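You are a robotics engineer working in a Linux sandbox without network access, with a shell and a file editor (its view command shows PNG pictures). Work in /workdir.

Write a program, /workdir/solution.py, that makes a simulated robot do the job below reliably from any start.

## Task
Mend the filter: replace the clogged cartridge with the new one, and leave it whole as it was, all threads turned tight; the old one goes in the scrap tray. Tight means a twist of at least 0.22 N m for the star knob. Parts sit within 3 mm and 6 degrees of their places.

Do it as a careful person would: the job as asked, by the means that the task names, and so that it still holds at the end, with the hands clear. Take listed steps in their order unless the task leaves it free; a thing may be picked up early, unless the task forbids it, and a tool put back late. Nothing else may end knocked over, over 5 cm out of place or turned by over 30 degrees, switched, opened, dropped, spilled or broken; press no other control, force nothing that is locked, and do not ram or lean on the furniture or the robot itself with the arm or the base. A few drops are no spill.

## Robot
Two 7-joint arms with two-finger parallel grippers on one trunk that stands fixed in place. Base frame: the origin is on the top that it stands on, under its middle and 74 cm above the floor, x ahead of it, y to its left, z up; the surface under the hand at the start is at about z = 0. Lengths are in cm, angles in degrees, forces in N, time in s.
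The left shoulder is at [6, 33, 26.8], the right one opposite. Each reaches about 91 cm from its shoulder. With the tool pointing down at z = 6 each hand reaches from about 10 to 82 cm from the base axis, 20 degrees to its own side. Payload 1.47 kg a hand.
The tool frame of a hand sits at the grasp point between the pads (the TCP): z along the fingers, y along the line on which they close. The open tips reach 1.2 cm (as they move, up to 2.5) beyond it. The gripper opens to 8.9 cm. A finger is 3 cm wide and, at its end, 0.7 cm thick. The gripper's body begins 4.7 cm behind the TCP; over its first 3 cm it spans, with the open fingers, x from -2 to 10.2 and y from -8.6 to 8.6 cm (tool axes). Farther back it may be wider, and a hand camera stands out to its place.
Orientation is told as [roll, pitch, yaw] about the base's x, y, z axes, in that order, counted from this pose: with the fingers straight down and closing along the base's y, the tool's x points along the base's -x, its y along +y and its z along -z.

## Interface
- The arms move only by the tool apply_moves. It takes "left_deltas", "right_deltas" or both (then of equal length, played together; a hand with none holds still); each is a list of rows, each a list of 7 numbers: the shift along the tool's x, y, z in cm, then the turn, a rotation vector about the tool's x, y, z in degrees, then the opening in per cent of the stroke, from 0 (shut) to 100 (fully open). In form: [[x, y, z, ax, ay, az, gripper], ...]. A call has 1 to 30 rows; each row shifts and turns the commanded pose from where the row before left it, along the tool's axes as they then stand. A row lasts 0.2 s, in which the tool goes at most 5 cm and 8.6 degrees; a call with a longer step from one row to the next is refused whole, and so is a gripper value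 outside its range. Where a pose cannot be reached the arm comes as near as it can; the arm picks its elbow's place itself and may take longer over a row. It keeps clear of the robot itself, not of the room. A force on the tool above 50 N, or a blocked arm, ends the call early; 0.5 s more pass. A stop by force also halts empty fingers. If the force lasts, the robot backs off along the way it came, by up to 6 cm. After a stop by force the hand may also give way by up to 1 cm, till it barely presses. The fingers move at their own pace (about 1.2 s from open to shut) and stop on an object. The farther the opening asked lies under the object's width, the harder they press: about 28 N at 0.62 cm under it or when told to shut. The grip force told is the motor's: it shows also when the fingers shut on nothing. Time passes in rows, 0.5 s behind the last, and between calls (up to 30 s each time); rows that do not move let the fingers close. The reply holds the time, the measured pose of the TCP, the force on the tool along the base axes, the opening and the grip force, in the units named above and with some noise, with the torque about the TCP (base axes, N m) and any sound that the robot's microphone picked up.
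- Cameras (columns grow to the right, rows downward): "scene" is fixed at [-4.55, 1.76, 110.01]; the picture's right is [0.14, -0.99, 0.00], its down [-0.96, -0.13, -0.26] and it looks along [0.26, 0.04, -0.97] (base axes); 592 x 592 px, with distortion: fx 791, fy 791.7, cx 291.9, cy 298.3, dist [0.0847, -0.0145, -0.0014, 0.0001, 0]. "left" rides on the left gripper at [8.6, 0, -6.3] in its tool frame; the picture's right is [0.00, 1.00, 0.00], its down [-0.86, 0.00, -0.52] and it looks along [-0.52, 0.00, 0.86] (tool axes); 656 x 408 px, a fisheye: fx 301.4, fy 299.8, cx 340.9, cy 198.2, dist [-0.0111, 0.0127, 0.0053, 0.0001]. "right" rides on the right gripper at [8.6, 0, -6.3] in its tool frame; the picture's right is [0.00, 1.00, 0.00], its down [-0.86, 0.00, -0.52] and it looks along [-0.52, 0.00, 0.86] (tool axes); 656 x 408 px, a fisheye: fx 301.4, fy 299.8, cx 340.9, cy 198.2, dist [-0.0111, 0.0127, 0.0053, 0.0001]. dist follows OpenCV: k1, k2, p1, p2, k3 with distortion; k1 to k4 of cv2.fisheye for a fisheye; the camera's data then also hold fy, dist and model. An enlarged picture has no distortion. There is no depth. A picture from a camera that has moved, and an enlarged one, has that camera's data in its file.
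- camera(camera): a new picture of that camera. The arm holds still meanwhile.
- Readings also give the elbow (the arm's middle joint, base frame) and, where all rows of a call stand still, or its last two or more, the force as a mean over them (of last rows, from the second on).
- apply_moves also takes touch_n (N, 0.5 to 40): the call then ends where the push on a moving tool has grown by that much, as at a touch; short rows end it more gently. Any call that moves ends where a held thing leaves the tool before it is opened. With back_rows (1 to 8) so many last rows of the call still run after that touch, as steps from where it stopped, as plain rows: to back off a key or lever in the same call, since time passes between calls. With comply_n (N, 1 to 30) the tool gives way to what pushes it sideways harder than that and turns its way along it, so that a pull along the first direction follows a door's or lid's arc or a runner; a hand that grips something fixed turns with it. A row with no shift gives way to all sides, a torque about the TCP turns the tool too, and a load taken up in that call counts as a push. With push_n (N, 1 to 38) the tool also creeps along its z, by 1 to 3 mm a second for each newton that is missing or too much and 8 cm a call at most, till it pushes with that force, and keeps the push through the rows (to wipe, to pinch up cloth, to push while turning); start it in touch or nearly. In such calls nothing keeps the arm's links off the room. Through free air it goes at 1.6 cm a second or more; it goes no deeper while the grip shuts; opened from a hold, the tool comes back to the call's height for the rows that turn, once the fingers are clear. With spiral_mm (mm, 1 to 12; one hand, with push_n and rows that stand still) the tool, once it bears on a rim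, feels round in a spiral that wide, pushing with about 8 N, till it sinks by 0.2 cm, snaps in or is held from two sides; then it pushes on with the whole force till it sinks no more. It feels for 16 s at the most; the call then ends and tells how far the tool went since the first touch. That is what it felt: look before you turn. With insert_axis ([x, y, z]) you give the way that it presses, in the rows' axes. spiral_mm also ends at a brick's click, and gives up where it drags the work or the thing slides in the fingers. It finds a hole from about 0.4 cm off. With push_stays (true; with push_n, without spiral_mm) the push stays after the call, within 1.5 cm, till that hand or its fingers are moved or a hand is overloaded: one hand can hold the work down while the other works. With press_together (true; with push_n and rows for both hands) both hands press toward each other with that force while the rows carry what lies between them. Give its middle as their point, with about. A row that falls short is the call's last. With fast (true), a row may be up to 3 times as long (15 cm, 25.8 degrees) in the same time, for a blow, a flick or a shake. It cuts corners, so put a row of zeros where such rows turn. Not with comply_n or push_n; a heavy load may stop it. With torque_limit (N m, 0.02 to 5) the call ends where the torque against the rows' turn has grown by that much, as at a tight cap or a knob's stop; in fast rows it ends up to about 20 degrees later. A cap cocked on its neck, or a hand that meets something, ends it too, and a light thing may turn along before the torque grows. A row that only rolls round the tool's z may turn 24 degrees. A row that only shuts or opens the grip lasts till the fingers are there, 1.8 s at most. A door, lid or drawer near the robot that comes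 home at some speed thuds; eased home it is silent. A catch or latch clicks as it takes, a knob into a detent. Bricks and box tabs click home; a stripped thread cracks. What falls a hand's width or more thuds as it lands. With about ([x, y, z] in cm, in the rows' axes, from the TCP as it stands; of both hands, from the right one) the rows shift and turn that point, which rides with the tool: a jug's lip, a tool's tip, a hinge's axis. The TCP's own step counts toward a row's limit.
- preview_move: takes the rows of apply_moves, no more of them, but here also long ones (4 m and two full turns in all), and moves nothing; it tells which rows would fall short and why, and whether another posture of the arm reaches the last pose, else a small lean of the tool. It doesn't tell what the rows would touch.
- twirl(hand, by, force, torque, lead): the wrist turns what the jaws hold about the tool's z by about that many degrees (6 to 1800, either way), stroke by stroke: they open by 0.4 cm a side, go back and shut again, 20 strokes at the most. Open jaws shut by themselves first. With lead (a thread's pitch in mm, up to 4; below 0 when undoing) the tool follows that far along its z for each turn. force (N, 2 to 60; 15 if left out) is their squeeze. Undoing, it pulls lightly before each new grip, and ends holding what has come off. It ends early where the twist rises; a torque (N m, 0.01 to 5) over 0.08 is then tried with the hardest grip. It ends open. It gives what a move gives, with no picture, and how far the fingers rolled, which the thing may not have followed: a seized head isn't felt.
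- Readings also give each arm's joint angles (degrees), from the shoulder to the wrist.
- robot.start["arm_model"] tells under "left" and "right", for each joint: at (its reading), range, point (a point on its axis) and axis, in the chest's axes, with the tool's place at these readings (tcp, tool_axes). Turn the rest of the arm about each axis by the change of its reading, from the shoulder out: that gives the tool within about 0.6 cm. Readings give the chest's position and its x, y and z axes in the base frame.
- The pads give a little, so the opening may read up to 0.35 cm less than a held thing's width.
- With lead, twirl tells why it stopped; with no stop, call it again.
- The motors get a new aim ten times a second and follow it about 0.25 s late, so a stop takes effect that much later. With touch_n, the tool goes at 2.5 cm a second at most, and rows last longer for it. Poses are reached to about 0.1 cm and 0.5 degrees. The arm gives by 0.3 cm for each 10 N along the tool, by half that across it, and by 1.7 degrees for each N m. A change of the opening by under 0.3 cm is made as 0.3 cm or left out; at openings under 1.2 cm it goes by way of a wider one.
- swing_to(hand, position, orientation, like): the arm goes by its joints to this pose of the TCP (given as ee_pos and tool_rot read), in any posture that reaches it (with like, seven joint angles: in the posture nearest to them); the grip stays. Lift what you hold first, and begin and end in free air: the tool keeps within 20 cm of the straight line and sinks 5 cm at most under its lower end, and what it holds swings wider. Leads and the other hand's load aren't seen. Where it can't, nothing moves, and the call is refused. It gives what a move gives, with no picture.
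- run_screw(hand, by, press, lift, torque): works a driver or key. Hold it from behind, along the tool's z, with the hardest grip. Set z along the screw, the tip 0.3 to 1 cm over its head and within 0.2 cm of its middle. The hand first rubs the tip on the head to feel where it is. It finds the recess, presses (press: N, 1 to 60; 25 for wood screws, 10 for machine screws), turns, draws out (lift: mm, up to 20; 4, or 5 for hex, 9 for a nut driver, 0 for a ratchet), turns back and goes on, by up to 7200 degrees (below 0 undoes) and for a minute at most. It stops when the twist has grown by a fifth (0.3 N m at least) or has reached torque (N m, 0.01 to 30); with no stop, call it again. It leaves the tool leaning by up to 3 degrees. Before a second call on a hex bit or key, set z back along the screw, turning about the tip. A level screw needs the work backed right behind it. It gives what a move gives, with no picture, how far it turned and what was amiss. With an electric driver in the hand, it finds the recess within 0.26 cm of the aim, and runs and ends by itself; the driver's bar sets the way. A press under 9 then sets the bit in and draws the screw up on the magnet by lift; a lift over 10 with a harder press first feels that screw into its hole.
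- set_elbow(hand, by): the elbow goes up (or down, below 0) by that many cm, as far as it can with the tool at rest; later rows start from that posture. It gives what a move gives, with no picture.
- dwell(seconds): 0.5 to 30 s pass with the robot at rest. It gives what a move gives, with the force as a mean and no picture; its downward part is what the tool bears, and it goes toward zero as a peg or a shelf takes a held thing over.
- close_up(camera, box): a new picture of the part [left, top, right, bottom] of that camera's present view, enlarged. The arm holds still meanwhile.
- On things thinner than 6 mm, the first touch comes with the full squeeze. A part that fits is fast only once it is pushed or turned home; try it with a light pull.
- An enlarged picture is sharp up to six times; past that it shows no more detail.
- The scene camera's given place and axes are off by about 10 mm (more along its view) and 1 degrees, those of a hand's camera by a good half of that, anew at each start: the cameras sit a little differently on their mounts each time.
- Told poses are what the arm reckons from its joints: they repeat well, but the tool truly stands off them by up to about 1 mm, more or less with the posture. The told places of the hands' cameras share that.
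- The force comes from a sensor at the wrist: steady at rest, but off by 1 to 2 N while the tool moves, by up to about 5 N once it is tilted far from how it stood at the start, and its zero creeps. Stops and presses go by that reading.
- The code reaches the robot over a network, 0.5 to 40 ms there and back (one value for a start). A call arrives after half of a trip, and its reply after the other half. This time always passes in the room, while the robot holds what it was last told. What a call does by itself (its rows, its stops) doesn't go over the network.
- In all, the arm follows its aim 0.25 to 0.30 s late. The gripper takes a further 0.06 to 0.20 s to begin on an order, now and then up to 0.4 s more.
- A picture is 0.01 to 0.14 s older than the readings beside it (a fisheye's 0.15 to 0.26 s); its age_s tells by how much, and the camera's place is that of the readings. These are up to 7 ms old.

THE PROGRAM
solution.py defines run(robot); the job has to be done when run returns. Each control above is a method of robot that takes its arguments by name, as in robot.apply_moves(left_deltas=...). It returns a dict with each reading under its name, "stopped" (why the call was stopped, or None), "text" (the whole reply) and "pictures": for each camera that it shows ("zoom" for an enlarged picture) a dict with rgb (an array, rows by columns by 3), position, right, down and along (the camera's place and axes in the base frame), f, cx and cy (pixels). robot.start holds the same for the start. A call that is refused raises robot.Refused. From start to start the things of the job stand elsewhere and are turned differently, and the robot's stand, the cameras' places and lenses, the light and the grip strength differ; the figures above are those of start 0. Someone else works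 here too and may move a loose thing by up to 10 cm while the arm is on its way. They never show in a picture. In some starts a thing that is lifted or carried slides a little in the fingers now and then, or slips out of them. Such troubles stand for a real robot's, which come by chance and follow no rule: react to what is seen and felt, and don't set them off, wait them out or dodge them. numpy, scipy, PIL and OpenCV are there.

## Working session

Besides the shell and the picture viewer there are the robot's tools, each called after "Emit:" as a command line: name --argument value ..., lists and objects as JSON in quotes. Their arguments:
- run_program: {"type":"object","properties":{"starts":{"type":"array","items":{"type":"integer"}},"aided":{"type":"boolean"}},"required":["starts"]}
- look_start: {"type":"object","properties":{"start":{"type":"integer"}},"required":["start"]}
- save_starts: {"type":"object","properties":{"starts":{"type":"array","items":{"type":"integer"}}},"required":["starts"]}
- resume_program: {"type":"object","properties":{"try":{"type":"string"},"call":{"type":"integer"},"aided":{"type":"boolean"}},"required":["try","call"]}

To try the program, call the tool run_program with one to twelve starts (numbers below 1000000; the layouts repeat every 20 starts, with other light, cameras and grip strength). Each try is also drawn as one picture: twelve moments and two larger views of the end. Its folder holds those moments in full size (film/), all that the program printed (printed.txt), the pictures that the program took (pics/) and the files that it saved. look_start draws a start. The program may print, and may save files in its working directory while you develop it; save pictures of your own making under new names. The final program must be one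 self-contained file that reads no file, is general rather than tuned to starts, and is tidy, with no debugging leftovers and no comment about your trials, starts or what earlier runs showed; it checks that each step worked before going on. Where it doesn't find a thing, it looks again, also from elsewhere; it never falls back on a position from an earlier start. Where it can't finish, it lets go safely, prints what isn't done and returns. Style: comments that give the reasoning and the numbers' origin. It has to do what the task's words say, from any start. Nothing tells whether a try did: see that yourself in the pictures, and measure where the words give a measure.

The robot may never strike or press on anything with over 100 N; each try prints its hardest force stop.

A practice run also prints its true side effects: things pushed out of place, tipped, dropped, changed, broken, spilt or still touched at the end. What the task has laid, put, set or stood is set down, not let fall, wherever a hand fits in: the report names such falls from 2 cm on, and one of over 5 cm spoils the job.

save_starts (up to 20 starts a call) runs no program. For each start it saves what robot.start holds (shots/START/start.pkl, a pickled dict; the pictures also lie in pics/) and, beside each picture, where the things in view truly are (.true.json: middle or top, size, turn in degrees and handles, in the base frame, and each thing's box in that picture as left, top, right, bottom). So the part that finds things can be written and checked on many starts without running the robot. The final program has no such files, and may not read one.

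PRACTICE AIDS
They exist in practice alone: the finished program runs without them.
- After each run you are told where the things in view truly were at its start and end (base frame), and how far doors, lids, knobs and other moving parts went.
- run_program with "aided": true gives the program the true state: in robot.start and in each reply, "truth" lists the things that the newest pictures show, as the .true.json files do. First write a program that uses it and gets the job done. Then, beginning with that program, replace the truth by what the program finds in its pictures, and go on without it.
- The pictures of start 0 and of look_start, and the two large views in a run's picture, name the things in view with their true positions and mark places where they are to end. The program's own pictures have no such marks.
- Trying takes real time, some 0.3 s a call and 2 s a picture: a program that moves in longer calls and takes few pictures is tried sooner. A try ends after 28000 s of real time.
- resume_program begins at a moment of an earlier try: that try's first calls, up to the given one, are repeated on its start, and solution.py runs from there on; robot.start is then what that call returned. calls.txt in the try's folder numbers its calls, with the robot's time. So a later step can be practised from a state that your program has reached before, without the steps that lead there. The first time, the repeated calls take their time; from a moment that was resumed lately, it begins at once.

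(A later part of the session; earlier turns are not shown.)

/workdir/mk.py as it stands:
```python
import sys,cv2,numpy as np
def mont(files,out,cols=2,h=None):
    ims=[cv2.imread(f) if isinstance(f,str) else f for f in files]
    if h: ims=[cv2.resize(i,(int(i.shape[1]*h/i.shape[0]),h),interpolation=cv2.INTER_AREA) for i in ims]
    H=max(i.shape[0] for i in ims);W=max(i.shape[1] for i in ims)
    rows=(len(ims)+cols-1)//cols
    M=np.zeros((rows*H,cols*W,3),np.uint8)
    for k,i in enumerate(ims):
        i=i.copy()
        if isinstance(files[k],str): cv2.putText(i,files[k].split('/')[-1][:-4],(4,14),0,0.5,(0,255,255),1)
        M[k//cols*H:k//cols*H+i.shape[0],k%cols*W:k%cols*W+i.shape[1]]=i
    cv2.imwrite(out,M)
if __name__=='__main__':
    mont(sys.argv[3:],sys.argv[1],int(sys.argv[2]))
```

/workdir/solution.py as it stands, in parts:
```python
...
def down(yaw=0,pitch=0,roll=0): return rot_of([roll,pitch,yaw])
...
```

Emit:
run_program --starts '[2]'

```text
start 2: the program ran to its end; ended at 58 s after 48 calls; force stops 0; side effects: none; picture: runs/010_start2/film.png
truly, at the start (base frame, cm): cartridge middle [23.3, 11.6, 3.2], turned -44.0 degrees; filter cover middle [29.0, -3.0, 7.7], turned -90.0 degrees; star knob middle [29.0, 3.2, 12.0], turned -90.0 degrees; star knob middle [29.0, -9.2, 12.0], turned -90.0 degrees; clogged cartridge middle [29.0, -3.0, 6.2], turned -90.0 degrees; scrap tray top [33.7, -29.1, 0.4], turned -92.0 degrees; leaflet middle [59.2, -13.3, 13.3], turned -98.0 degrees; scrap tray middle [33.7, -29.1, 1.5], turned -92.0 degrees
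truly, at the end (base frame, cm): cartridge middle [23.3, 11.6, 3.2], turned -44.0 degrees; filter cover middle [29.0, -3.0, 7.7], turned -90.0 degrees; star knob middle [29.0, 3.2, 12.0], turned -90.0 degrees; star knob middle [29.0, -9.2, 12.0], turned -90.0 degrees; clogged cartridge middle [29.0, -3.0, 6.2], turned -90.0 degrees; scrap tray top [33.7, -29.1, 0.4], turned -92.0 degrees; scrap tray middle [33.7, -29.1, 1.5], turned -92.0 degrees; leaflet middle [59.2, -13.3, 13.3], turned -98.0 degrees
, 0.2, -90.1] [-0.01, -0.05, -0.03] 
zero5 19.8 [30.06, -10.03, 22.0] [-0.2, 0.2, -90.1] [0.02, -0.03, -0.03] 
zero5 21.4 [30.06, -10.03, 22.0] [-0.2, 0.2, -90.1] [0.04, -0.05, -0.03] 
x.05 22.1 [30.02, -9.93, 21.99] [-0.2, 0.2, -90.0] None 
x.05 22.9 [30.02, -9.95, 21.99] [-0.2, 0.2, -90.1] None 
x.05 23.7 [29.97, -9.84, 21.99] [-0.2, 0.2, -90.0] None 
x.05 24.4 [29.98, -9.85, 21.98] [-0.2, 0.2, -90.1] None 
z1 25.2 [30.0, -9.84, 21.07] [-0.2, 0.2, -90.1] None 
z1 26.0 [29.92, -9.79, 19.94] [0.0, 0.1, -90.1] None 
z1 26.7 [30.0, -9.84, 18.98] [0.1, 0.1, -90.1] None 
z1 27.5 [30.0, -9.85, 18.04] [0.1, 0.1, -90.1] None 
dwell 29.0 [29.99, -9.86, 18.01] [0.1, 0.1, -90.1] [0.18, 0.06, 0.2] 
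24 30 [-30.5, -46.7, 0.3, 162.6, 0.4, 64.2, -0.5] [26.77, 45.04, 18.01] every row is in reach
24 -40 [40.2, -46.6, -0.1, 162.5, -0.1, 64.3, 0.2] [24.4, 17.55, 18.01] every row is in reach
22 30 [-29.4, -53.0, -0.6, 165.5, -0.5, 67.4, 0.6] [25.05, 43.98, 18.0] every row is in reach
22 -40 [40.2, -52.8, -0.1, 165.5, -0.2, 67.4, 0.0] [22.86, 18.83, 17.98] every row is in reach
20 30 [-29.5, -59.7, -0.3, 168.1, -0.4, 71.4, 0.3] [23.3, 42.97, 17.99] every row is in reach
20 -40 [40.1, -59.3, -0.1, 167.9, -0.1, 71.5, -0.1] [21.29, 20.16, 17.98] every row is in reach
18 30 [-29.8, -66.4, -0.3, 170.3, -0.2, 76.0, 0.1] [21.57, 42.02, 17.97] every row is in reach
18 -40 [39.7, -66.6, 0.4, 170.4, 0.3, 76.1, -0.1] [19.77, 21.43, 17.97] every row is in reach
16 30 [-29.5, -73.7, -0.8, 172.3, -0.5, 81.3, 0.5] [19.86, 41.03, 17.93] left hand would fall short: row 1 (row 1: joint 2, 4 at its end (1 is at the shoulder); short by 1.1 cm and 0.0 degrees; another posture of the arm reaches the last pose)
16 -40 [40.2, -73.4, 0.0, 172.1, -0.1, 81.4, 0.2] [18.29, 22.72, 18.01] left hand would fall short: row 1 (row 1: joint 2, 4 at its end (1 is at the shoulder); short by 1.1 cm and 0.0 degrees; another posture of the arm reaches the last pose)
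14 30 [-29.5, -81.3, -0.7, 173.8, -0.6, 87.6, 0.6] [18.08, 40.04, 18.01] left hand would fall short: row 1 (row 1: joint 2, 4 at its end (1 is at the shoulder); short by 4.3 cm and 0.0 degrees; another posture of the arm reaches the last pose)
14 -40 [39.7, -81.0, 0.7, 173.7, 0.4, 87.5, -0.2] [16.72, 23.99, 18.02] left hand would fall short: row 1 (row 1: joint 2, 4 at its end (1 is at the shoulder); short by 4.3 cm and 0.0 degrees; another posture of the arm reaches the last pose)
dict_keys(['stopped', 'text', 'left hand would fall short', 'pictures'])
```

```bash
cd /workdir; head -16 runs/010_start2/printed.txt
```

```text
sw 2.6 [30.06, -10.04, 21.98] [-0.2, 0.2, -90.2] None 
dwell 3.6 [30.06, -10.03, 22.0] [-0.2, 0.2, -90.1] [-0.02, -0.05, -0.02] 
dwell 4.6 [30.06, -10.03, 22.0] [-0.2, 0.2, -90.1] [-0.02, -0.05, -0.01] 
dwell 5.6 [30.06, -10.03, 22.0] [-0.2, 0.2, -90.1] [-0.03, -0.05, 0.0] 
dwell 6.6 [30.06, -10.03, 22.0] [-0.2, 0.2, -90.1] [-0.03, -0.05, -0.02] 
dwell 10.1 [30.06, -10.03, 22.0] [-0.2, 0.2, -90.1] [-0.02, -0.05, -0.01] 
dwell 13.6 [30.06, -10.03, 22.0] [-0.2, 0.2, -90.1] [-0.03, -0.07, -0.03] 
zero 14.4 [30.06, -10.03, 22.0] [-0.2, 0.2, -90.1] [-0.04, -0.06, 0.0] 
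zero 15.2 [30.06, -10.03, 22.0] [-0.2, 0.2, -90.1] [-0.02, -0.08, -0.02] 
zero 15.9 [30.06, -10.03, 22.0] [-0.2, 0.2, -90.1] [-0.03, -0.07, -0.06] 
zero 16.7 [30.06, -10.03, 22.0] [-0.2, 0.2, -90.1] [-0.03, -0.05, -0.04] 
zero5 18.2 [30.06, -10.03, 22.0] [-0.2, 0.2, -90.1] [-0.01, -0.05, -0.03] 
zero5 19.8 [30.06, -10.03, 22.0] [-0.2, 0.2, -90.1] [0.02, -0.03, -0.03] 
zero5 21.4 [30.06, -10.03, 22.0] [-0.2, 0.2, -90.1] [0.04, -0.05, -0.03] 
x.05 22.1 [30.02, -9.93, 21.99] [-0.2, 0.2, -90.0] None 
x.05 22.9 [30.02, -9.95, 21.99] [-0.2, 0.2, -90.1] None 
```

```bash
cd /workdir; cat > dv.py <<'E'
import numpy as np, cv2, pickle, json, glob, os
def load_pic(path):
    path=path.replace('.png','')
    d=json.load(open(path+'.json')); d['rgb']=cv2.imread(path+'.png')[...,::-1].copy(); return d
def truth(s):
    T={}
    for c in ['scene','left','right']:
        for t in json.load(open(f'/workdir/shots/{s%20}/pics/000_{c}.true.json'))['things']:
            if 'centre' in t and t['name']!='star knob': T[t['name']]=t
    return T
def proj(p,P):
    P=np.atleast_2d(P); v=(P-p['position'])@np.array([p['right'],p['down'],p['along']]).T
    m=p.get('model'); k=p.get('dist')
    if m=='fisheye':
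        r=np.hypot(v[:,0],v[:,1])+1e-9; t=np.arctan2(r,v[:,2]); s=t*(1+k[0]*t**2+k[1]*t**4+k[2]*t**6+k[3]*t**8)/r
        x,y=v[:,0]*s,v[:,1]*s
    else:
        x,y=v[:,0]/v[:,2],v[:,1]/v[:,2]
        if m: r2=x*x+y*y; s=1+k[0]*r2+k[1]*r2*r2; x,y=x*s,y*s
    return np.c_[p['cx']+p['f']*x,p['cy']+p.get('fy',p['f'])*y]
E
python3 - <<'E'
from dv import *
for s in range(20):
    d=pickle.load(open(f'shots/{s}/start.pkl','rb')); T=truth(s)
    for c in ['scene','left','right'][:(3 if s<8 else 2)]:
        p=d['pictures'][c]; im=p['rgb']; hsv=cv2.cvtColor(cv2.GaussianBlur(im,(0,0),1),cv2.COLOR_RGB2HSV_FULL).astype(float); H=hsv[...,0]*360/256
        teal=(H>160)&(H<205)&(hsv[...,1]>80)&(hsv[...,2]>50)
        blue=(H>210)&(H<245)&(hsv[...,1]>130)&(hsv[...,2]>60)
        out=f'{s} {c:5} table {np.median(im[teal],0)} H {np.percentile(H[teal],[5,50,95]).round()} S {np.percentile(hsv[...,1][teal],[5,50,95])}'
        for n,z in (('cartridge',6.4),('filter cover',12.9),('scrap tray',0.4)):
            if n in T:
                u,v=proj(p,[*T[n]['centre'][:2],z])[0].round().astype(int)
                if 3<u<im.shape[1]-3 and 3<v<im.shape[0]-3: out+=f' {n[:6]} {np.median(im[v-2:v+3,u-2:u+3].reshape(-1,3),0).astype(int)}'
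        print(out)
E
```

```text
0 scene table [ 84. 139. 142.] H [181. 183. 184.] S [ 97. 104. 110.] cartri [231 239 233] filter [ 80 117 195] scrap  [196  80  73]
0 left  table [ 72. 126. 133.] H [186. 187. 188.] S [111. 118. 125.] cartri [206 222 224] filter [ 41  70 132] scrap  [127 144 150]
0 right table [ 66. 119. 127.] H [187. 188. 190.] S [113. 121. 133.] cartri [184 201 205] filter [ 62  96 171]
1 scene table [ 82. 140. 145.] H [184. 184. 187.] S [102. 110. 119.] cartri [193 206 207] filter [ 83 140 169]
1 left  table [ 74. 132. 135.] H [181. 183. 184.] S [100. 112. 122.] cartri [177 191 189] filter [ 52  64 111]
1 right table [ 69. 123. 129.] H [184. 186. 188.] S [106. 117. 124.] cartri [164 179 182] filter [ 67 101 173]
2 scene table [ 97. 174. 183.] H [186. 186. 187.] S [111. 120. 129.] cartri [253 255 255] filter [ 79 126 205] scrap  [202 105 103]
2 left  table [ 97. 175. 183.] H [184. 186. 187.] S [111. 118. 127.] cartri [255 255 255] filter [ 60 107 196] scrap  [206  98  94]
2 right table [ 91. 167. 176.] H [186. 186. 187.] S [112. 120. 130.] cartri [239 254 254] filter [ 56 107 200] scrap  [196  86  82]
3 scene table [ 64. 116. 129.] H [190. 191. 202.] S [ 84. 130. 141.] cartri [32 42 44] filter [ 61  86 140] scrap  [163  72  71]
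3 left  table [ 58. 111. 122.] H [188. 190. 191.] S [123. 131. 142.] cartri [163 182 189]
3 right table [ 74. 138. 152.] H [190. 191. 193.] S [117. 129. 141.] cartri [190 214 225]
4 scene table [ 68. 131. 151.] H [193. 194. 201.] S [ 91. 139. 145.] cartri [ 68 131 150] filter [ 71 137 157] scrap  [159  72  75]
4 left  table [ 64. 119. 137.] H [194. 195. 197.] S [125. 135. 143.] cartri [173 193 212] filter [ 50  86 172] scrap  [158  70  74]
4 right table [ 61. 116. 135.] H [194. 195. 197.] S [128. 139. 149.] cartri [164 189 207] filter [ 33  71 153] scrap  [139  60  63]
5 scene table [ 63. 119. 127.] H [187. 187. 188.] S [116. 127. 134.] cartri [ 68 130 139] filter [ 64 121 129] scrap  [188  82  78]
5 left  table [ 59. 118. 130.] H [190. 191. 193.] S [119. 137. 145.] filter [ 49  82 154] scrap  [151  69  70]
5 right table [ 65. 119. 131.] H [190. 190. 191.] S [121. 129. 141.] filter [ 52  89 167] scrap  [147  59  58]
6 scene table [ 78. 142. 157.] H [191. 191. 193.] S [120. 129. 133.] cartri [201 225 237] filter [ 62  97 175]
6 left  table [ 73. 138. 155.] H [191. 193. 194.] S [122. 133. 142.] cartri [196 221 235] filter [ 65 104 191]
6 right table [ 75. 141. 157.] H [191. 191. 194.] S [118. 131. 142.] cartri [196 220 233] filter [ 47  89 179]
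7 scene table [ 67. 119. 135.] H [193. 194. 197.] S [101. 128. 140.] cartri [175 197 211] filter [15 42 87] scrap  [157  73  75]
7 left  table [ 64. 115. 127.] H [190. 191. 193.] S [117. 124. 131.] filter [ 61  89 154] scrap  [156  66  66]
7 right table [ 63. 115. 129.] H [190. 193. 194.] S [117. 130. 142.] cartri [151 169 179] filter [ 40  76 152] scrap  [143  59  59]
8 scene table [ 60. 112. 127.] H [191. 193. 194.] S [125. 135. 140.] cartri [163 184 197] filter [ 55  90 165] scrap  [146  64  65]
8 left  table [ 59. 107. 120.] H [191. 193. 194.] S [119. 129. 137.] cartri [157 170 180] filter [ 53  81 149] scrap  [146  66  68]
9 scene table [ 75. 140. 154.] H [190. 191. 193.] S [123. 131. 137.] cartri [188 213 224] filter [ 69 112 197] scrap  [187  85  85]
9 left  table [ 82. 152. 167.] H [190. 191. 193.] S [120. 130. 137.] cartri [208 233 244] filter [ 49  91 179] scrap  [192  86  88]
10 scene table [ 72. 124. 135.] H [188. 190. 191.] S [ 99. 118. 127.] cartri [175 193 199] filter [59 52 66] scrap  [162  83  84]
10 left  table [ 75. 130. 133.] H [180. 183. 184.] S [ 96. 108. 121.] cartri [199 209 204] filter [ 63 100 174] scrap  [182  82  75]
11 scene table [ 59. 110. 116.] H [186. 187. 188.] S [109. 126. 131.] cartri [180 193 194] filter [ 61  95 167] scrap  [144 156 160]
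11 left  table [ 72. 130. 136.] H [186. 186. 187.] S [106. 119. 129.] filter [ 67 105 183] scrap  [189  91  88]
12 scene table [ 66. 116. 127.] H [190. 191. 193.] S [112. 120. 128.] cartri [187 193 199] filter [ 62  90 163] scrap  [163  59  57]
12 left  table [ 74. 136. 155.] H [193. 194. 195.] S [124. 133. 141.] cartri [202 225 243] filter [ 65 100 188] scrap  [171  71  73]
13 scene table [ 87. 151. 164.] H [190. 190. 193.] S [109. 118. 125.] cartri [224 239 247] filter [ 67 110 204]
13 left  table [ 85. 150. 161.] H [188. 190. 190.] S [106. 120. 129.] cartri [229 242 248] filter [ 71 107 184]
14 scene table [ 65. 117. 132.] H [193. 193. 200.] S [ 93. 130. 137.] cartri [178 199 215] filter [ 62  97 178] scrap  [160  73  75]
14 left  table [ 61. 114. 126.] H [190. 191. 193.] S [116. 130. 139.] filter [ 48  86 163] scrap  [161  75  77]
15 scene table [ 72. 123. 138.] H [191. 193. 194.] S [112. 121. 127.] cartri [179 192 203] filter [21 45 99] scrap  [168  80  82]
15 left  table [ 59. 106. 116.] H [188. 190. 191.] S [115. 125. 135.] filter [ 39  68 128] scrap  [147  67  66]
16 scene table [ 80. 138. 145.] H [186. 186. 188.] S [109. 115. 121.] cartri [206 221 221] filter [ 19  45 101]
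16 left  table [ 78. 140. 147.] H [186. 187. 188.] S [106. 115. 128.] cartri [210 223 224] filter [ 38  67 137]
17 scene table [ 67. 125. 141.] H [191. 193. 195.] S [108. 133. 137.] cartri [186 213 227] filter [ 57  95 174] scrap  [163  75  77]
17 left  table [ 61. 116. 128.] H [190. 191. 193.] S [114. 130. 140.] cartri [173 189 200] scrap  [152  65  64]
18 scene table [ 83. 147. 161.] H [190. 190. 193.] S [119. 124. 133.] cartri [147 175 187] filter [ 47  78 158] scrap  [199  85  85]
18 left  table [ 82. 143. 154.] H [188. 188. 190.] S [112. 118. 128.] scrap  [183  72  71]
19 scene table [ 57. 110. 125.] H [193. 193. 194.] S [124. 140. 145.] cartri [ 58 115 131] filter [ 55 107 121] scrap  [142  62  63]
19 left  table [ 63. 114. 127.] H [191. 193. 193.] S [117. 127. 136.] filter [ 62  93 169] scrap  [162  71  73]
```

```bash
mkdir -p /workdir/src; cd /workdir; cat > src/10_view.py <<'E'
# --------------------------------------------------------------------------
# Poses and pictures
# --------------------------------------------------------------------------

UP = np.array([0.0, 0.0, 1.0])
FINGERS_DOWN = np.diag([-1.0, 1.0, -1.0])  # the tool's axes at roll, pitch, yaw = 0


class Trouble(Exception):
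    """A step failed in a way that trying again will not put right."""


def wrap(angle, period=360.0):
    return (angle + period / 2) % period - period / 2


def heading(vector):
    return np.degrees(np.arctan2(vector[1], vector[0]))


def direction(angle):
    return np.array([np.cos(np.radians(angle)), np.sin(np.radians(angle)), 0.0])


def unit(vector):
    return vector / np.linalg.norm(vector, axis=-1, keepdims=True)


def at_height(point, z):
    return np.array([point[0], point[1], z], float)


def apart(a, b):
    """The level distance between two places."""
    return float(np.hypot(a[0] - b[0], a[1] - b[1]))


def turned(rotation_vector):
    return Rotation.from_rotvec(rotation_vector, degrees=True).as_matrix()


def turn_of(matrix):
    return Rotation.from_matrix(matrix).as_rotvec(degrees=True)


def tool_down(yaw, lean=0.0):
    """Fingers down, the camera on the side away from yaw; lean raises the camera."""
    return turned(UP * yaw) @ FINGERS_DOWN @ turned([0, lean, 0])


def yaw_of(tool):
    """The yaw of a tool, from its closing line, which stays level when it leans."""
    return wrap(heading(tool[:, 1]) - 90)


class View:
    """A picture with its camera. mount corrects the camera's told place (cm) and
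    turn (degrees), both in the camera's own axes."""

    def __init__(self, picture, mount=np.zeros(6)):
        told = np.array([picture["right"], picture["down"], picture["along"]], float)
        self.picture = picture
        self.rgb = picture["rgb"]
        self.position = np.array(picture["position"]) + mount[:3] @ told
        self.axes = turned(mount[3:]) @ told

    def project(self, points):
        """Base-frame points (..., 3) to pixels (..., 2); far outside if behind."""
        lens = self.picture
        x, y, z = np.moveaxis((points - self.position) @ self.axes.T, -1, 0)
        if lens.get("model") == "fisheye":
            r = np.hypot(x, y) + 1e-9
            angle = np.arctan2(r, z)
            scale = angle * np.polyval([*lens["dist"][::-1], 1], angle ** 2) / r
            hidden = angle > 1.05  # the fisheye's image circle ends near 62 degrees
        else:
            scale = 1 / np.maximum(z, 1e-3)
            r2 = (x * x + y * y) * scale ** 2
            hidden = r2 > 9
            if "dist" in lens:
                hidden = r2 > 1  # beyond the picture, where the polynomial folds back
                scale = scale * (1 + lens["dist"][0] * r2 + lens["dist"][1] * r2 ** 2)
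        pixels = np.stack([lens["cx"] + lens["f"] * x * scale,
                           lens["cy"] + lens.get("fy", lens["f"]) * y * scale], -1)
        return np.where(hidden[..., None], -1e4, pixels)

    def shows(self, pixels, margin=2):
        rows, columns = self.rgb.shape[:2]
        return ((pixels >= margin) & (pixels <= np.array([columns, rows]) - 1 - margin)).all(-1)

    def from_above(self, image, plan, z):
        """The image as it would look from straight above if all of it lay at height z."""
        return sample(image, self.project(plan.points(z)))

    @cached_property
    def colours(self):
        """Masks by hue and saturation. Whatever the light, the bench top stays near hue
        190 and saturation 0.5, the cover near hue 222 and the tray near hue 0."""
        smooth = cv2.GaussianBlur(self.rgb, (0, 0), 0.8).astype(np.float32) / 255
        hue, saturation, value = cv2.split(cv2.cvtColor(smooth, cv2.COLOR_RGB2HSV))
        bench = (hue > 165) & (hue < 206) & (saturation > 0.32) & (value > 0.12)
        level = np.median(value[bench]) if bench.any() else 0.5
        masks = {
            "bench": bench & (value > 0.4 * level),
            "blue": (hue > 210) & (hue < 245) & (saturation > 0.45) & (value > 0.3 * level),
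            "red": (np.abs(wrap(hue)) < 15) & (saturation > 0.35) & (value > 0.3 * level),
            "pale": (saturation < 0.27) & (value > 0.85 * level),
            "dark": (saturation < 0.33) & (value < 0.8 * level) | (value < 0.25 * level),
        }
        return {name: mask.astype(np.float32) for name, mask in masks.items()}


def sample(image, pixels):
    """The image at a 2-D array of pixels, interpolated; 0 outside."""
    pixels = pixels.astype(np.float32)
    return cv2.remap(image, pixels[..., 0], pixels[..., 1], cv2.INTER_LINEAR)


class Plan:
    """A square of the bench as a grid: x runs along the columns, y along the rows."""

    def __init__(self, centre, half, cell):
        self.cell = cell
        self.corner = np.array(centre[:2], float) - half
        self.size = int(round(2 * half / cell)) + 1

    def points(self, z):
        columns, rows = np.meshgrid(np.arange(self.size), np.arange(self.size))
        return np.dstack([self.place(np.dstack([columns, rows])), np.full(rows.shape, z)])

    def place(self, cells):
        return self.corner + np.asarray(cells) * self.cell

    def cells(self, places):
        return (np.asarray(places)[..., :2] - self.corner) / self.cell


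E
cat > src/40_hand.py <<'E'
# --------------------------------------------------------------------------
# One arm with its gripper and camera
# --------------------------------------------------------------------------

class Hand:
    """Moves an arm by absolute poses, and takes pictures with its camera."""

    def __init__(self, robot, side):
        self.robot, self.side = robot, side
        self.model = {key: np.array(value) for key, value in robot.start["arm_model"][side].items()}
        self.chest = np.array(robot.start["chest position"])
        self.shoulder = self.chest + self.model["point"][0]
        self.read(robot.start, trust=1)
        self.opening = min(100.0, 100 * self.gap / STROKE)
        self.mount = np.zeros(6)
        self.lens = robot.start["pictures"][side]
        self.lens_tool = self.position, self.tool

    def read(self, reply, trust):
        """Take in a reply. Rows start from the commanded pose, which is never told and
        lies up to 1 mm off the measured one; so it is tracked here, and drawn toward
        the measured pose by the share trust."""
        self.reply = reply
        self.position = np.array(reply[self.side + "_ee_pos"], float)
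        turn = Rotation.from_euler("xyz", reply[self.side + "_tool_rot"], degrees=True)
        self.tool = turn.as_matrix() @ FINGERS_DOWN
        self.gap = reply[self.side + "_finger_gap"]
        self.joints = np.array(reply[self.side + "_joint angles"])
        self.force = np.array(reply.get(self.side + "_mean force") or reply[self.side + "_force"])
        self.torque = np.array(reply[self.side + "_ft_torque"])
        if trust == 1:
            self.aim, self.aim_tool = self.position, self.tool
        else:
            self.aim = self.aim + trust * (self.position - self.aim)
            self.aim_tool = self.aim_tool @ turned(trust * turn_of(self.aim_tool.T @ self.tool))
        return reply["stopped"]

    # Where the arm can go

    def forward(self, joints):
        """The TCP and the tool's axes at these joint angles."""
        model = self.model
        rotation, shift = np.eye(3), self.chest
        for step, point in zip(turned(unit(model["axis"]) * (joints - model["at"])[:, None]),
                               model["point"]):
            shift, rotation = shift + rotation @ (point - step @ point), rotation @ step
        return shift + rotation @ model["tcp"], rotation @ model["tool_axes"].T

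    def posture(self, position, tool):
        """Joint angles for a pose with the elbow up, which keeps the links off the bench
        and the mast; None where there are none."""
        def miss(joints):
            reached, axes = self.forward(joints)
            return np.r_[reached - position, turn_of(axes.T @ tool), 0.01 * joints[2]]

        low, high = self.model["range"].T + [[1], [-1]]
        sense = np.sign(self.model["axis"][0][2])
        guess = [sense * self.bearing(position), 0, 0, 120, 0, 60,
                 -sense * self.twist(position, yaw_of(tool))]
        fit = least_squares(miss, np.clip(guess, low + 1, high - 1), bounds=(low, high), max_nfev=40)
        return fit.x if np.abs(fit.fun[:6]).max() < 0.1 else None

    def bearing(self, position):
        return heading(position[:2] - self.shoulder[:2])

    def twist(self, position, yaw):
        """How far the last joint stands from its middle, where the camera is on the side
        away from the shoulder."""
        return wrap(yaw - self.bearing(position) - 180)

    def yaw_for(self, position, twist):
        return wrap(self.bearing(position) + 180 + twist)

    def ease(self, position):
        """How far a place lies inside the ring that the fingers reach pointing down."""
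        radius = apart(position, self.shoulder)
        return min(radius - NEAREST, FARTHEST - radius)

    # Moving

    def follow(self, poses, still=0, **options):
        """Play one row for each pose; tells why it was stopped, if it was."""
        poses = poses + poses[-1:] * still
        for first in range(0, len(poses), 30):
            rows = []
            for position, tool in poses[first:first + 30]:
                shift = (position - self.aim) @ self.aim_tool
                rows.append([*shift.tolist(), *turn_of(self.aim_tool.T @ tool).tolist(), self.opening])
                self.aim, self.aim_tool = position, tool
            reply = self.robot.apply_moves(**{self.side + "_deltas": rows}, **options)
            lost = reply["stopped"] or np.linalg.norm(reply[self.side + "_ee_pos"] - self.aim) > 0.3
            if self.read(reply, trust=1 if lost or "push_n" in options else 0.3):
                break
        return self.reply["stopped"]

    def move(self, position, tool=None, step=2.0, **options):
        """Go in a straight line, by step cm a row at the most."""
        tool = self.aim_tool if tool is None else tool
        shift, turn = position - self.aim, turn_of(self.aim_tool.T @ tool)
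        rows = int(max(np.linalg.norm(shift) / step, np.linalg.norm(turn) / 8)) + 1
        return self.follow([(self.aim + share * shift, self.aim_tool @ turned(share * turn))
                            for share in np.arange(1, rows + 1) / rows], **options)

    def settle(self, position, tool):
        """Go to a pose and correct for the joints' play, to 0.4 mm where it can."""
        for _ in range(4):
            self.move(position, tool, step=1.0, still=1)
            if apart(self.position, position) < 0.04:
                break

    def rise(self, z):
        if self.position[2] < z - 0.3:
            self.move(at_height(self.aim, z))

    def travel(self, position, tool, over):
        """Go up to the height over, across, and end at the pose's yaw and lean above its
        place. The last joint turns the way that does not pass its end, and the way
        bends round the shoulder where it would come too near."""
        self.rise(over)
        start, end = self.aim, at_height(position, max(over, position[2]))
        twists = self.twist(start, yaw_of(self.aim_tool)), self.twist(end, yaw_of(tool))
        leans = [turn_of(tool_down(yaw_of(axes)).T @ axes) for axes in (self.aim_tool, tool)]
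        nearest = min(apart(start, self.shoulder), apart(end, self.shoulder), NEAREST + 6)
        way = []
        for share in np.linspace(0, 1, 201):
            place = start + share * (end - start)
            place = place + direction(self.bearing(place)) * max(0, nearest - apart(place, self.shoulder))
            yaw = self.yaw_for(place, twists[0] + share * (twists[1] - twists[0]))
            way.append((place, tool_down(yaw) @ turned(leans[0] + share * (leans[1] - leans[0]))))
        # Rows of about 2.5 cm or 6 degrees, shorter at both ends so that nothing is jerked.
        cost = np.cumsum([0] + [max(np.linalg.norm(b[0] - a[0]) / 2.5,
                                    np.linalg.norm(turn_of(a[1].T @ b[1])) / 5)
                                for a, b in zip(way, way[1:])])
        rows = int(cost[-1]) + 2
        shares = np.arange(1, rows + 1) / rows
        shares = shares - 0.3 * np.sin(2 * np.pi * shares) / (2 * np.pi)
        picks = np.minimum(np.searchsorted(cost, shares * cost[-1]), 200)
        self.follow([way[index] for index in picks[:-1]] + [(end, tool)])
        # Rows let the elbow wander; a move by the joints puts it back up.
        joints = self.posture(end, tool)
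        if not self.is_at(end, tool) or joints is not None and np.abs(joints - self.joints)[2:].max() > 30:
            self.swing(end, tool)

    def swing(self, position, tool):
        """Go by the joints into the elbow-up posture."""
        joints = self.posture(position, tool)
        orientation = Rotation.from_matrix(tool @ FINGERS_DOWN).as_euler("xyz", degrees=True)
        try:
            reply = self.robot.swing_to(hand=self.side, position=position.tolist(),
                                        orientation=orientation.tolist(),
                                        like=(self.joints if joints is None else joints).tolist())
        except self.robot.Refused as refusal:
            raise Trouble(f"the {self.side} arm cannot get to {position.round()}: {refusal}")
        self.read(reply, trust=1)
        if not self.is_at(position, tool):
            raise Trouble(f"the {self.side} arm was stopped on its way to {position.round()}")
        self.aim, self.aim_tool = position, tool

    def is_at(self, position, tool):
        return (np.linalg.norm(self.position - position) < 0.5
                and np.linalg.norm(turn_of(self.tool.T @ tool)) < 2)

    def grip(self, gap):
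        """Open to a gap in cm, or shut with 0, and wait till the fingers are there."""
        self.opening = min(100.0, 100 * gap / STROKE)
        self.follow([(self.aim, self.aim_tool)])
        self.follow([(self.aim, self.aim_tool)])

    # Looking

    def rest(self):
        """A picture is up to 0.26 s old, and has to be of the pose that is told with it."""
        self.read(self.robot.dwell(seconds=0.5), trust=0)

    def look(self):
        self.rest()
        return View(self.robot.camera(camera=self.side)["pictures"][self.side], self.mount)

    def look_closely(self, points):
        """An enlarged picture that holds these base-frame points."""
        self.rest()
        position, tool = self.lens_tool
        as_at_first = position + (points - self.position) @ self.tool @ tool.T
        pixels = View(self.lens, self.mount).project(as_at_first)
        rows, columns = self.lens["rgb"].shape[:2]
        low = np.clip(pixels.min(0), 0, [columns - 60, rows - 60])
        high = np.clip(pixels.max(0), low + 59, [columns - 1, rows - 1])
        box = [int(value) for value in (*low, *high)]
        return View(self.robot.close_up(camera=self.side, box=box)["pictures"]["zoom"], self.mount)


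E
cat > src/00_head.py <<'E'
from functools import cached_property

import cv2
import numpy as np
from scipy.optimize import least_squares
from scipy.spatial.transform import Rotation

STROKE = 8.88
NEAREST, FARTHEST = 18.5, 68.0
E
cat > exp1.py <<'E'
import json,pickle
def cube(c,r,z0,z1): return np.array([[c[0]+a,c[1]+b,z] for a in(-r,r) for b in(-r,r) for z in (z0,z1)])
def run(robot):
    T={t['name']:t for t in robot.start['truth'] if 'centre' in t}
    def tt(r,n): return [(t['centre'],t['tilt']) for t in r.get('truth',[]) if t['name']==n]
    H={s:Hand(robot,s) for s in('left','right')}
    def park(h):
        p=at_height(h.shoulder+28*direction(55*np.sign(h.shoulder[1])),38); h.rise(38); h.swing(p,tool_down(h.yaw_for(p,0)))
    for h in H.values(): park(h)
    robot.camera(camera='scene')
    F=np.array(T['filter cover']['centre']); ax=direction(T['filter cover']['yaw']); C=np.array(T['cartridge']['centre'])
    h=max(H.values(),key=lambda h:min(h.ease(F),h.ease(C)))
    print(h.side)
    p=at_height(F,34)
    h.swing(p,tool_down(h.yaw_for(p,-135)))
    for tw in(-135,-45,45,135):
        h.travel(p,tool_down(h.yaw_for(p,tw)),34); h.look()
    pts=np.vstack([cube(F+s*6.2*ax,2.5,13.5,13.5) for s in(-1,1)])
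    for tw,z in((135,27),(65,20),(-5,24),(-75,20),(-135,24)):
        p=at_height(F,z); h.travel(p,tool_down(h.yaw_for(p,tw)),z); h.move(p); h.look_closely(pts)
    tool=tool_down(h.yaw_for(C,0))
    h.travel(at_height(C,13),tool,20); h.move(at_height(C,13)); h.look()
    C2=np.array(tt(h.reply,'cartridge')[0][0]); print('cartridge',C,C2)
    if apart(C,C2)>0.2:
        C=C2; h.travel(at_height(C,13),tool,13); h.look()
    h.look_closely(cube(C,3.5,0,6.4))
    h.grip(7.5); h.settle(at_height(C,5.5),tool); print(tt(h.reply,'cartridge')); h.grip(0)
    h.look_closely(cube(C,3.5,0,7))
    def log(tag): print(tag,h.reply['time'],h.position,h.gap,tt(h.reply,'cartridge'),h.reply['stopped'],[l for l in h.reply['text'].split('\n') if 'sound' in l or 'hear' in l])
    log('grasp'); h.rise(21); log('up')
    t2=tool_down(heading(ax) if abs(h.twist(F,heading(ax)))<=90 else heading(ax)+180)
    h.travel(at_height(F,21),t2,21); log('over'); h.look_closely(cube(h.position,4,h.position[2]-7,h.position[2]+2)); h.look()
    h.travel(at_height(C,21),tool,21); log('back'); h.move(at_height(C,7)); log('low')
    h.look_closely(cube(h.position,4,h.position[2]-7,h.position[2]+2))
    h.move(at_height(C,4.5),step=0.25,touch_n=3); log('down'); h.grip(7.5); h.rise(15); h.look(); log('end')
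E
cat src/00_head.py src/10_view.py src/40_hand.py exp1.py > solution.py
```

```text
(no output)
```

Emit:
run_program --starts '[1,2,3,4,5,7]' --aided true

```text
start 1: the program ran to its end; ended at 103 s after 74 calls; force stops 0; side effects: none; picture: runs/011_start1/film.png
truly, at the start (base frame, cm): cartridge middle [23.1, -16.8, 3.2], turned 68.0 degrees; filter cover middle [53.0, -6.0, 7.7], turned 0.0 degrees; star knob middle [46.8, -6.0, 12.0], turned 0.0 degrees; star knob middle [59.2, -6.0, 12.0], turned 0.0 degrees; clogged cartridge middle [53.0, -6.0, 6.2], turned 0.0 degrees; scrap tray top [73.2, -16.0, 0.4], turned -26.0 degrees; leaflet middle [59.2, 23.1, 13.3], turned 18.0 degrees
truly, at the end (base frame, cm): cartridge middle [23.0, -16.8, 3.2], turned 68.0 degrees; filter cover middle [53.0, -6.0, 7.7], turned 0.0 degrees; star knob middle [46.8, -6.0, 12.0], turned 0.0 degrees; star knob middle [59.2, -6.0, 12.0], turned 0.0 degrees; clogged cartridge middle [53.0, -6.0, 6.2], turned 0.0 degrees; scrap tray top [73.2, -16.0, 0.4], turned -26.0 degrees
left
cartridge [ 23.1 -16.8   3.2] [ 23.1 -16.8   3.2]
[([23.1, -16.8, 3.2], 0)]
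grasp 81.1 [ 23.13 -16.76   5.5 ] 4.93 [([23.0, -16.8, 3.2], 0)] None []
up 83.3 [ 23.04 -16.84  20.93] 4.93 [([23.0, -16.8, 18.7], 0)] None []
over 87.1 [53.   -6.08 20.98] 4.93 [([52.9, -6.2, 18.7], 0)] None []
back 93.1 [ 23.08 -16.86  21.04] 4.93 [([23.0, -16.9, 18.8], 0)] None []
low 95.2 [ 23.07 -16.77   6.97] 4.93 [([23.0, -16.8, 4.7], 0)] None []
down 98.5 [ 23.09 -16.83   5.49] 4.93 [([23.0, -16.8, 3.2], 0)] stopped in row 8 (left hand): the force on the tool changed by as much as was asked; the commanded pose now lies on the row's line, as far along as the tool got []
end 103.2 [ 23.09 -16.8   14.97] 7.49 [([23.0, -16.8, 3.2], 0)] None []

start 2: the program ran to its end; ended at 97 s after 70 calls; force stops 0; side effects: none; picture: runs/011_start2/film.png
truly, at the start (base frame, cm): cartridge middle [23.3, 11.6, 3.2], turned -44.0 degrees; filter cover middle [29.0, -3.0, 7.7], turned -90.0 degrees; star knob middle [29.0, 3.2, 12.0], turned -90.0 degrees; star knob middle [29.0, -9.2, 12.0], turned -90.0 degrees; clogged cartridge middle [29.0, -3.0, 6.2], turned -90.0 degrees; scrap tray top [33.7, -29.1, 0.4], turned -92.0 degrees; leaflet middle [59.2, -13.3, 13.3], turned -98.0 degrees; scrap tray middle [33.7, -29.1, 1.5], turned -92.0 degrees
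truly, at the end (base frame, cm): cartridge middle [23.4, 11.6, 3.2], turned -44.0 degrees; filter cover middle [29.0, -3.0, 7.7], turned -90.0 degrees; star knob middle [29.0, 3.2, 12.0], turned -90.0 degrees; star knob middle [29.0, -9.2, 12.0], turned -90.0 degrees; clogged cartridge middle [29.0, -3.0, 6.2], turned -90.0 degrees; scrap tray top [33.7, -29.1, 0.4], turned -92.0 degrees; leaflet middle [59.2, -13.3, 13.3], turned -98.0 degrees; scrap tray middle [33.7, -29.1, 1.5], turned -92.0 degrees
right
cartridge [23.3 11.6  3.2] [23.3 11.6  3.2]
[([23.3, 11.6, 3.2], 0)]
grasp 78.0 [23.28 11.57  5.47] 4.91 [([23.3, 11.6, 3.2], 0)] None []
up 80.2 [23.37 11.54 20.96] 4.91 [([23.3, 11.5, 18.7], 1)] None []
over 82.4 [29.02 -2.96 20.93] 4.91 [([29.0, -3.0, 18.7], 0)] None []
back 86.7 [23.25 11.66 20.99] 4.91 [([23.2, 11.7, 18.7], 0)] None []
low 88.7 [23.34 11.6   7.05] 4.91 [([23.3, 11.6, 4.8], 1)] None []
down 91.9 [23.38 11.6   5.51] 4.91 [([23.3, 11.6, 3.2], 0)] stopped in row 9 (right hand): the force on the tool changed by as much as was asked; the commanded pose now lies on the row's line, as far along as the tool got []
end 96.6 [23.41 11.6  14.95] 7.49 [([23.4, 11.6, 3.2], 0)] None []

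start 3: the program ran to its end; ended at 102 s after 71 calls; force stops 0; side effects: none; picture: runs/011_start3/film.png
truly, at the start (base frame, cm): cartridge middle [36.2, 16.7, 3.2], turned 149.0 degrees; filter cover middle [24.0, 7.0, 7.7], turned -90.0 degrees; star knob middle [24.0, 13.2, 12.0], turned -90.0 degrees; star knob middle [24.0, 0.8, 12.0], turned -90.0 degrees; clogged cartridge middle [24.0, 7.0, 6.2], turned -90.0 degrees; scrap tray top [19.9, -18.3, 0.4], turned -101.0 degrees; leaflet middle [56.8, 10.9, 13.3], turned -84.0 degrees; scrap tray middle [19.9, -18.3, 1.5], turned -101.0 degrees
truly, at the end (base frame, cm): cartridge middle [36.2, 16.7, 3.2], turned 149.0 degrees; filter cover middle [24.0, 7.0, 7.7], turned -90.0 degrees; star knob middle [24.0, 0.8, 12.0], turned -90.0 degrees; clogged cartridge middle [24.0, 7.0, 6.2], turned -90.0 degrees; scrap tray top [19.9, -18.3, 0.4], turned -101.0 degrees; leaflet middle [56.8, 10.9, 13.3], turned -84.0 degrees; scrap tray middle [19.9, -18.3, 1.5], turned -101.0 degrees
left
cartridge [36.2 16.7  3.2] [36.2 16.7  3.2]
[([36.2, 16.7, 3.2], 0)]
grasp 80.9 [36.24 16.7   5.5 ] 4.91 [([36.2, 16.7, 3.2], 0)] None []
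up 83.1 [36.23 16.65 21.  ] 4.91 [([36.2, 16.6, 18.7], 0)] None []
over 86.5 [24.    6.98 21.04] 4.91 [([23.9, 7.0, 18.8], 0)] None []
back 92.0 [36.24 16.7  21.06] 4.91 [([36.2, 16.7, 18.8], 0)] None []
low 94.2 [36.19 16.72  6.99] 4.91 [([36.2, 16.7, 4.7], 0)] None []
down 97.4 [36.23 16.72  5.5 ] 4.91 [([36.2, 16.7, 3.2], 0)] stopped in row 8 (left hand): the force on the tool changed by as much as was asked; the commanded pose now lies on the row's line, as far along as the tool got []
end 102.1 [36.2  16.71 14.98] 7.49 [([36.2, 16.7, 3.2], 0)] None []

start 4: the program ran to its end; ended at 107 s after 74 calls; force stops 0; side effects: none; picture: runs/011_start4/film.png
truly, at the start (base frame, cm): cartridge middle [37.0, 27.9, 3.2], turned -174.0 degrees; filter cover middle [29.0, 12.0, 7.7], turned -90.0 degrees; star knob middle [29.0, 18.2, 12.0], turned -90.0 degrees; star knob middle [29.0, 5.8, 12.0], turned -90.0 degrees; clogged cartridge middle [29.0, 12.0, 6.2], turned -90.0 degrees; scrap tray top [20.6, -15.0, 0.4], turned -84.0 degrees; scrap tray middle [20.6, -15.0, 1.5], turned -84.0 degrees; leaflet middle [58.3, 17.3, 13.3], turned -107.0 degrees
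truly, at the end (base frame, cm): cartridge middle [37.0, 27.9, 3.2], turned -174.0 degrees; filter cover middle [29.0, 12.0, 7.7], turned -90.0 degrees; star knob middle [29.0, 18.2, 12.0], turned -90.0 degrees; star knob middle [29.0, 5.8, 12.0], turned -90.0 degrees; clogged cartridge middle [29.0, 12.0, 6.2], turned -90.0 degrees; scrap tray top [20.6, -15.0, 0.4], turned -84.0 degrees; leaflet middle [58.3, 17.3, 13.3], turned -107.0 degrees; white strainer block middle [25.5, -80.5, 0.7], turned -90.0 degrees
left
cartridge [37.  27.9  3.2] [37.  27.9  3.2]
[([37.0, 27.9, 3.2], 0)]
grasp 83.8 [37.04 27.86  5.51] 4.88 [([37.1, 27.9, 3.2], 0)] None []
up 86.0 [36.98 27.92 21.  ] 4.88 [([37.0, 27.9, 18.7], 0)] None []
over 90.2 [28.96 12.   21.02] 4.88 [([28.9, 12.0, 18.7], 0)] None []
back 96.7 [37.01 27.91 21.03] 4.88 [([37.0, 27.9, 18.7], 0)] None []
low 98.8 [36.93 27.88  6.93] 4.88 [([37.0, 27.9, 4.6], 0)] None []
down 102.2 [37.   27.92  5.49] 4.88 [([37.0, 27.9, 3.2], 0)] stopped in row 8 (left hand): the force on the tool changed by as much as was asked; the commanded pose now lies on the row's line, as far along as the tool got []
end 106.9 [37.   27.93 14.98] 7.56 [([37.0, 27.9, 3.2], 0)] None []

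start 5: the program ran to its end; ended at 100 s after 72 calls; force stops 0; side effects: none; picture: runs/011_start5/film.png
truly, at the start (base frame, cm): cartridge middle [17.3, 10.7, 3.2], turned 130.0 degrees; filter cover middle [29.0, 2.0, 7.7], turned -90.0 degrees; star knob middle [29.0, 8.2, 12.0], turned -90.0 degrees; star knob middle [29.0, -4.2, 12.0], turned -90.0 degrees; clogged cartridge middle [29.0, 2.0, 6.2], turned -90.0 degrees; scrap tray top [22.2, -25.7, 0.4], turned -67.0 degrees; leaflet middle [54.1, 2.2, 13.3], turned -105.0 degrees; scrap tray middle [22.2, -25.7, 1.5], turned -67.0 degrees
truly, at the end (base frame, cm): cartridge middle [17.4, 10.6, 3.2], turned 130.0 degrees; filter cover middle [29.0, 2.0, 7.7], turned -90.0 degrees; star knob middle [29.0, 8.2, 12.0], turned -90.0 degrees; star knob middle [29.0, -4.2, 12.0], turned -90.0 degrees; clogged cartridge middle [29.0, 2.0, 6.2], turned -90.0 degrees; scrap tray top [22.2, -25.7, 0.4], turned -67.0 degrees; leaflet middle [54.1, 2.2, 13.3], turned -105.0 degrees; scrap tray middle [22.2, -25.7, 1.5], turned -67.0 degrees
right
cartridge [17.3 10.7  3.2] [17.3 10.7  3.2]
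[([17.3, 10.7, 3.2], 0)]
grasp 81.2 [17.26 10.71  5.55] 4.88 [([17.3, 10.7, 3.2], 1)] None []
up 83.4 [17.34 10.76 20.97] 4.88 [([17.3, 10.7, 18.6], 0)] None []
over 85.4 [29.03  2.01 20.9 ] 4.88 [([29.1, 1.9, 18.6], 0)] None []
back 89.7 [17.27 10.79 20.95] 4.88 [([17.3, 10.7, 18.6], 1)] None []
low 91.7 [17.39 10.65  6.88] 4.88 [([17.4, 10.6, 4.5], 0)] None []
down 94.8 [17.39 10.65  5.54] 4.88 [([17.4, 10.6, 3.2], 0)] stopped in row 8 (right hand): the force on the tool changed by as much as was asked; the commanded pose now lies on the row's line, as far along as the tool got []
end 99.6 [17.4  10.64 14.98] 7.52 [([17.4, 10.6, 3.2], 0)] None []

start 7: the program ran to its end; ended at 110 s after 74 calls; force stops 0; side effects: none; picture: runs/011_start7/film.png
truly, at the start (base frame, cm): cartridge middle [24.0, 44.7, 3.2], turned -17.0 degrees; filter cover middle [29.0, 12.0, 7.7], turned -90.0 degrees; star knob middle [29.0, 18.2, 12.0], turned -90.0 degrees; star knob middle [29.0, 5.8, 12.0], turned -90.0 degrees; clogged cartridge middle [29.0, 12.0, 6.2], turned -90.0 degrees; scrap tray top [30.3, -7.6, 0.4], turned -87.0 degrees; scrap tray middle [30.3, -7.6, 1.5], turned -87.0 degrees; leaflet middle [61.5, 21.0, 13.3], turned -85.0 degrees
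truly, at the end (base frame, cm): cartridge middle [24.0, 44.7, 3.2], turned -21.0 degrees; filter cover middle [29.0, 12.0, 7.7], turned -90.0 degrees; star knob middle [29.0, 18.2, 12.0], turned -90.0 degrees; star knob middle [29.0, 5.8, 12.0], turned -90.0 degrees; clogged cartridge middle [29.0, 12.0, 6.2], turned -90.0 degrees; scrap tray top [30.3, -7.6, 0.4], turned -87.0 degrees; leaflet middle [61.5, 21.0, 13.3], turned -85.0 degrees; white strainer block middle [25.5, -80.5, 0.7], turned -90.0 degrees
left
cartridge [24.  44.7  3.2] [24.  44.7  3.2]
[([24.0, 44.7, 3.2], 0)]
grasp 84.4 [23.97 44.74  5.53] 4.92 [([24.0, 44.7, 3.2], 0)] None []
up 86.5 [23.96 44.64 21.  ] 4.92 [([23.9, 44.6, 18.7], 0)] None []
over 92.3 [28.91 11.96 20.98] 4.88 [([28.9, 12.0, 18.6], 0)] None []
back 100.2 [23.99 44.68 21.01] 4.88 [([23.9, 44.7, 18.7], 0)] None []
low 102.4 [24.01 44.67  7.  ] 4.88 [([24.0, 44.6, 4.7], 0)] None []
down 105.7 [24.11 44.71  5.55] 4.88 [([24.1, 44.7, 3.2], 0)] stopped in row 9 (left hand): the force on the tool changed by as much as was asked; the commanded pose now lies on the row's line, as far along as the tool got []
end 110.2 [23.96 44.66 14.96] 7.55 [([24.0, 44.7, 3.2], 0)] None []
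```

```bash
cd /workdir; sed -i '1a LOG=open("log.txt","a")\ndef print(*a): LOG.write(" ".join(map(str,a))+"\\n"); LOG.flush()' exp1.py; cat src/00_head.py src/10_view.py src/40_hand.py exp1.py > solution.py; ls runs/011_start1/pics | tr '\n' ' '; python3 -c "
from mk import *
import glob
f=sorted(glob.glob('runs/011_start1/pics/*.png'))[3:]
mont(f,'v/a.png',5,h=230)"
```

```text
000_left.json 000_left.png 000_right.json 000_right.png 000_scene.json 000_scene.png 006_scene.json 006_scene.png 011_left.json 011_left.png 015_left.json 015_left.png 019_left.json 019_left.png 024_left.json 024_left.png 028_zoom.json 028_zoom.png 033_zoom.json 033_zoom.png 039_zoom.json 039_zoom.png 045_zoom.json 045_zoom.png 051_zoom.json 051_zoom.png 056_left.json 056_left.png 058_zoom.json 058_zoom.png 070_zoom.json 070_zoom.png 075_zoom.json 075_zoom.png 078_left.json 078_left.png 083_zoom.json 083_zoom.png 090_left.json 090_left.png 
```

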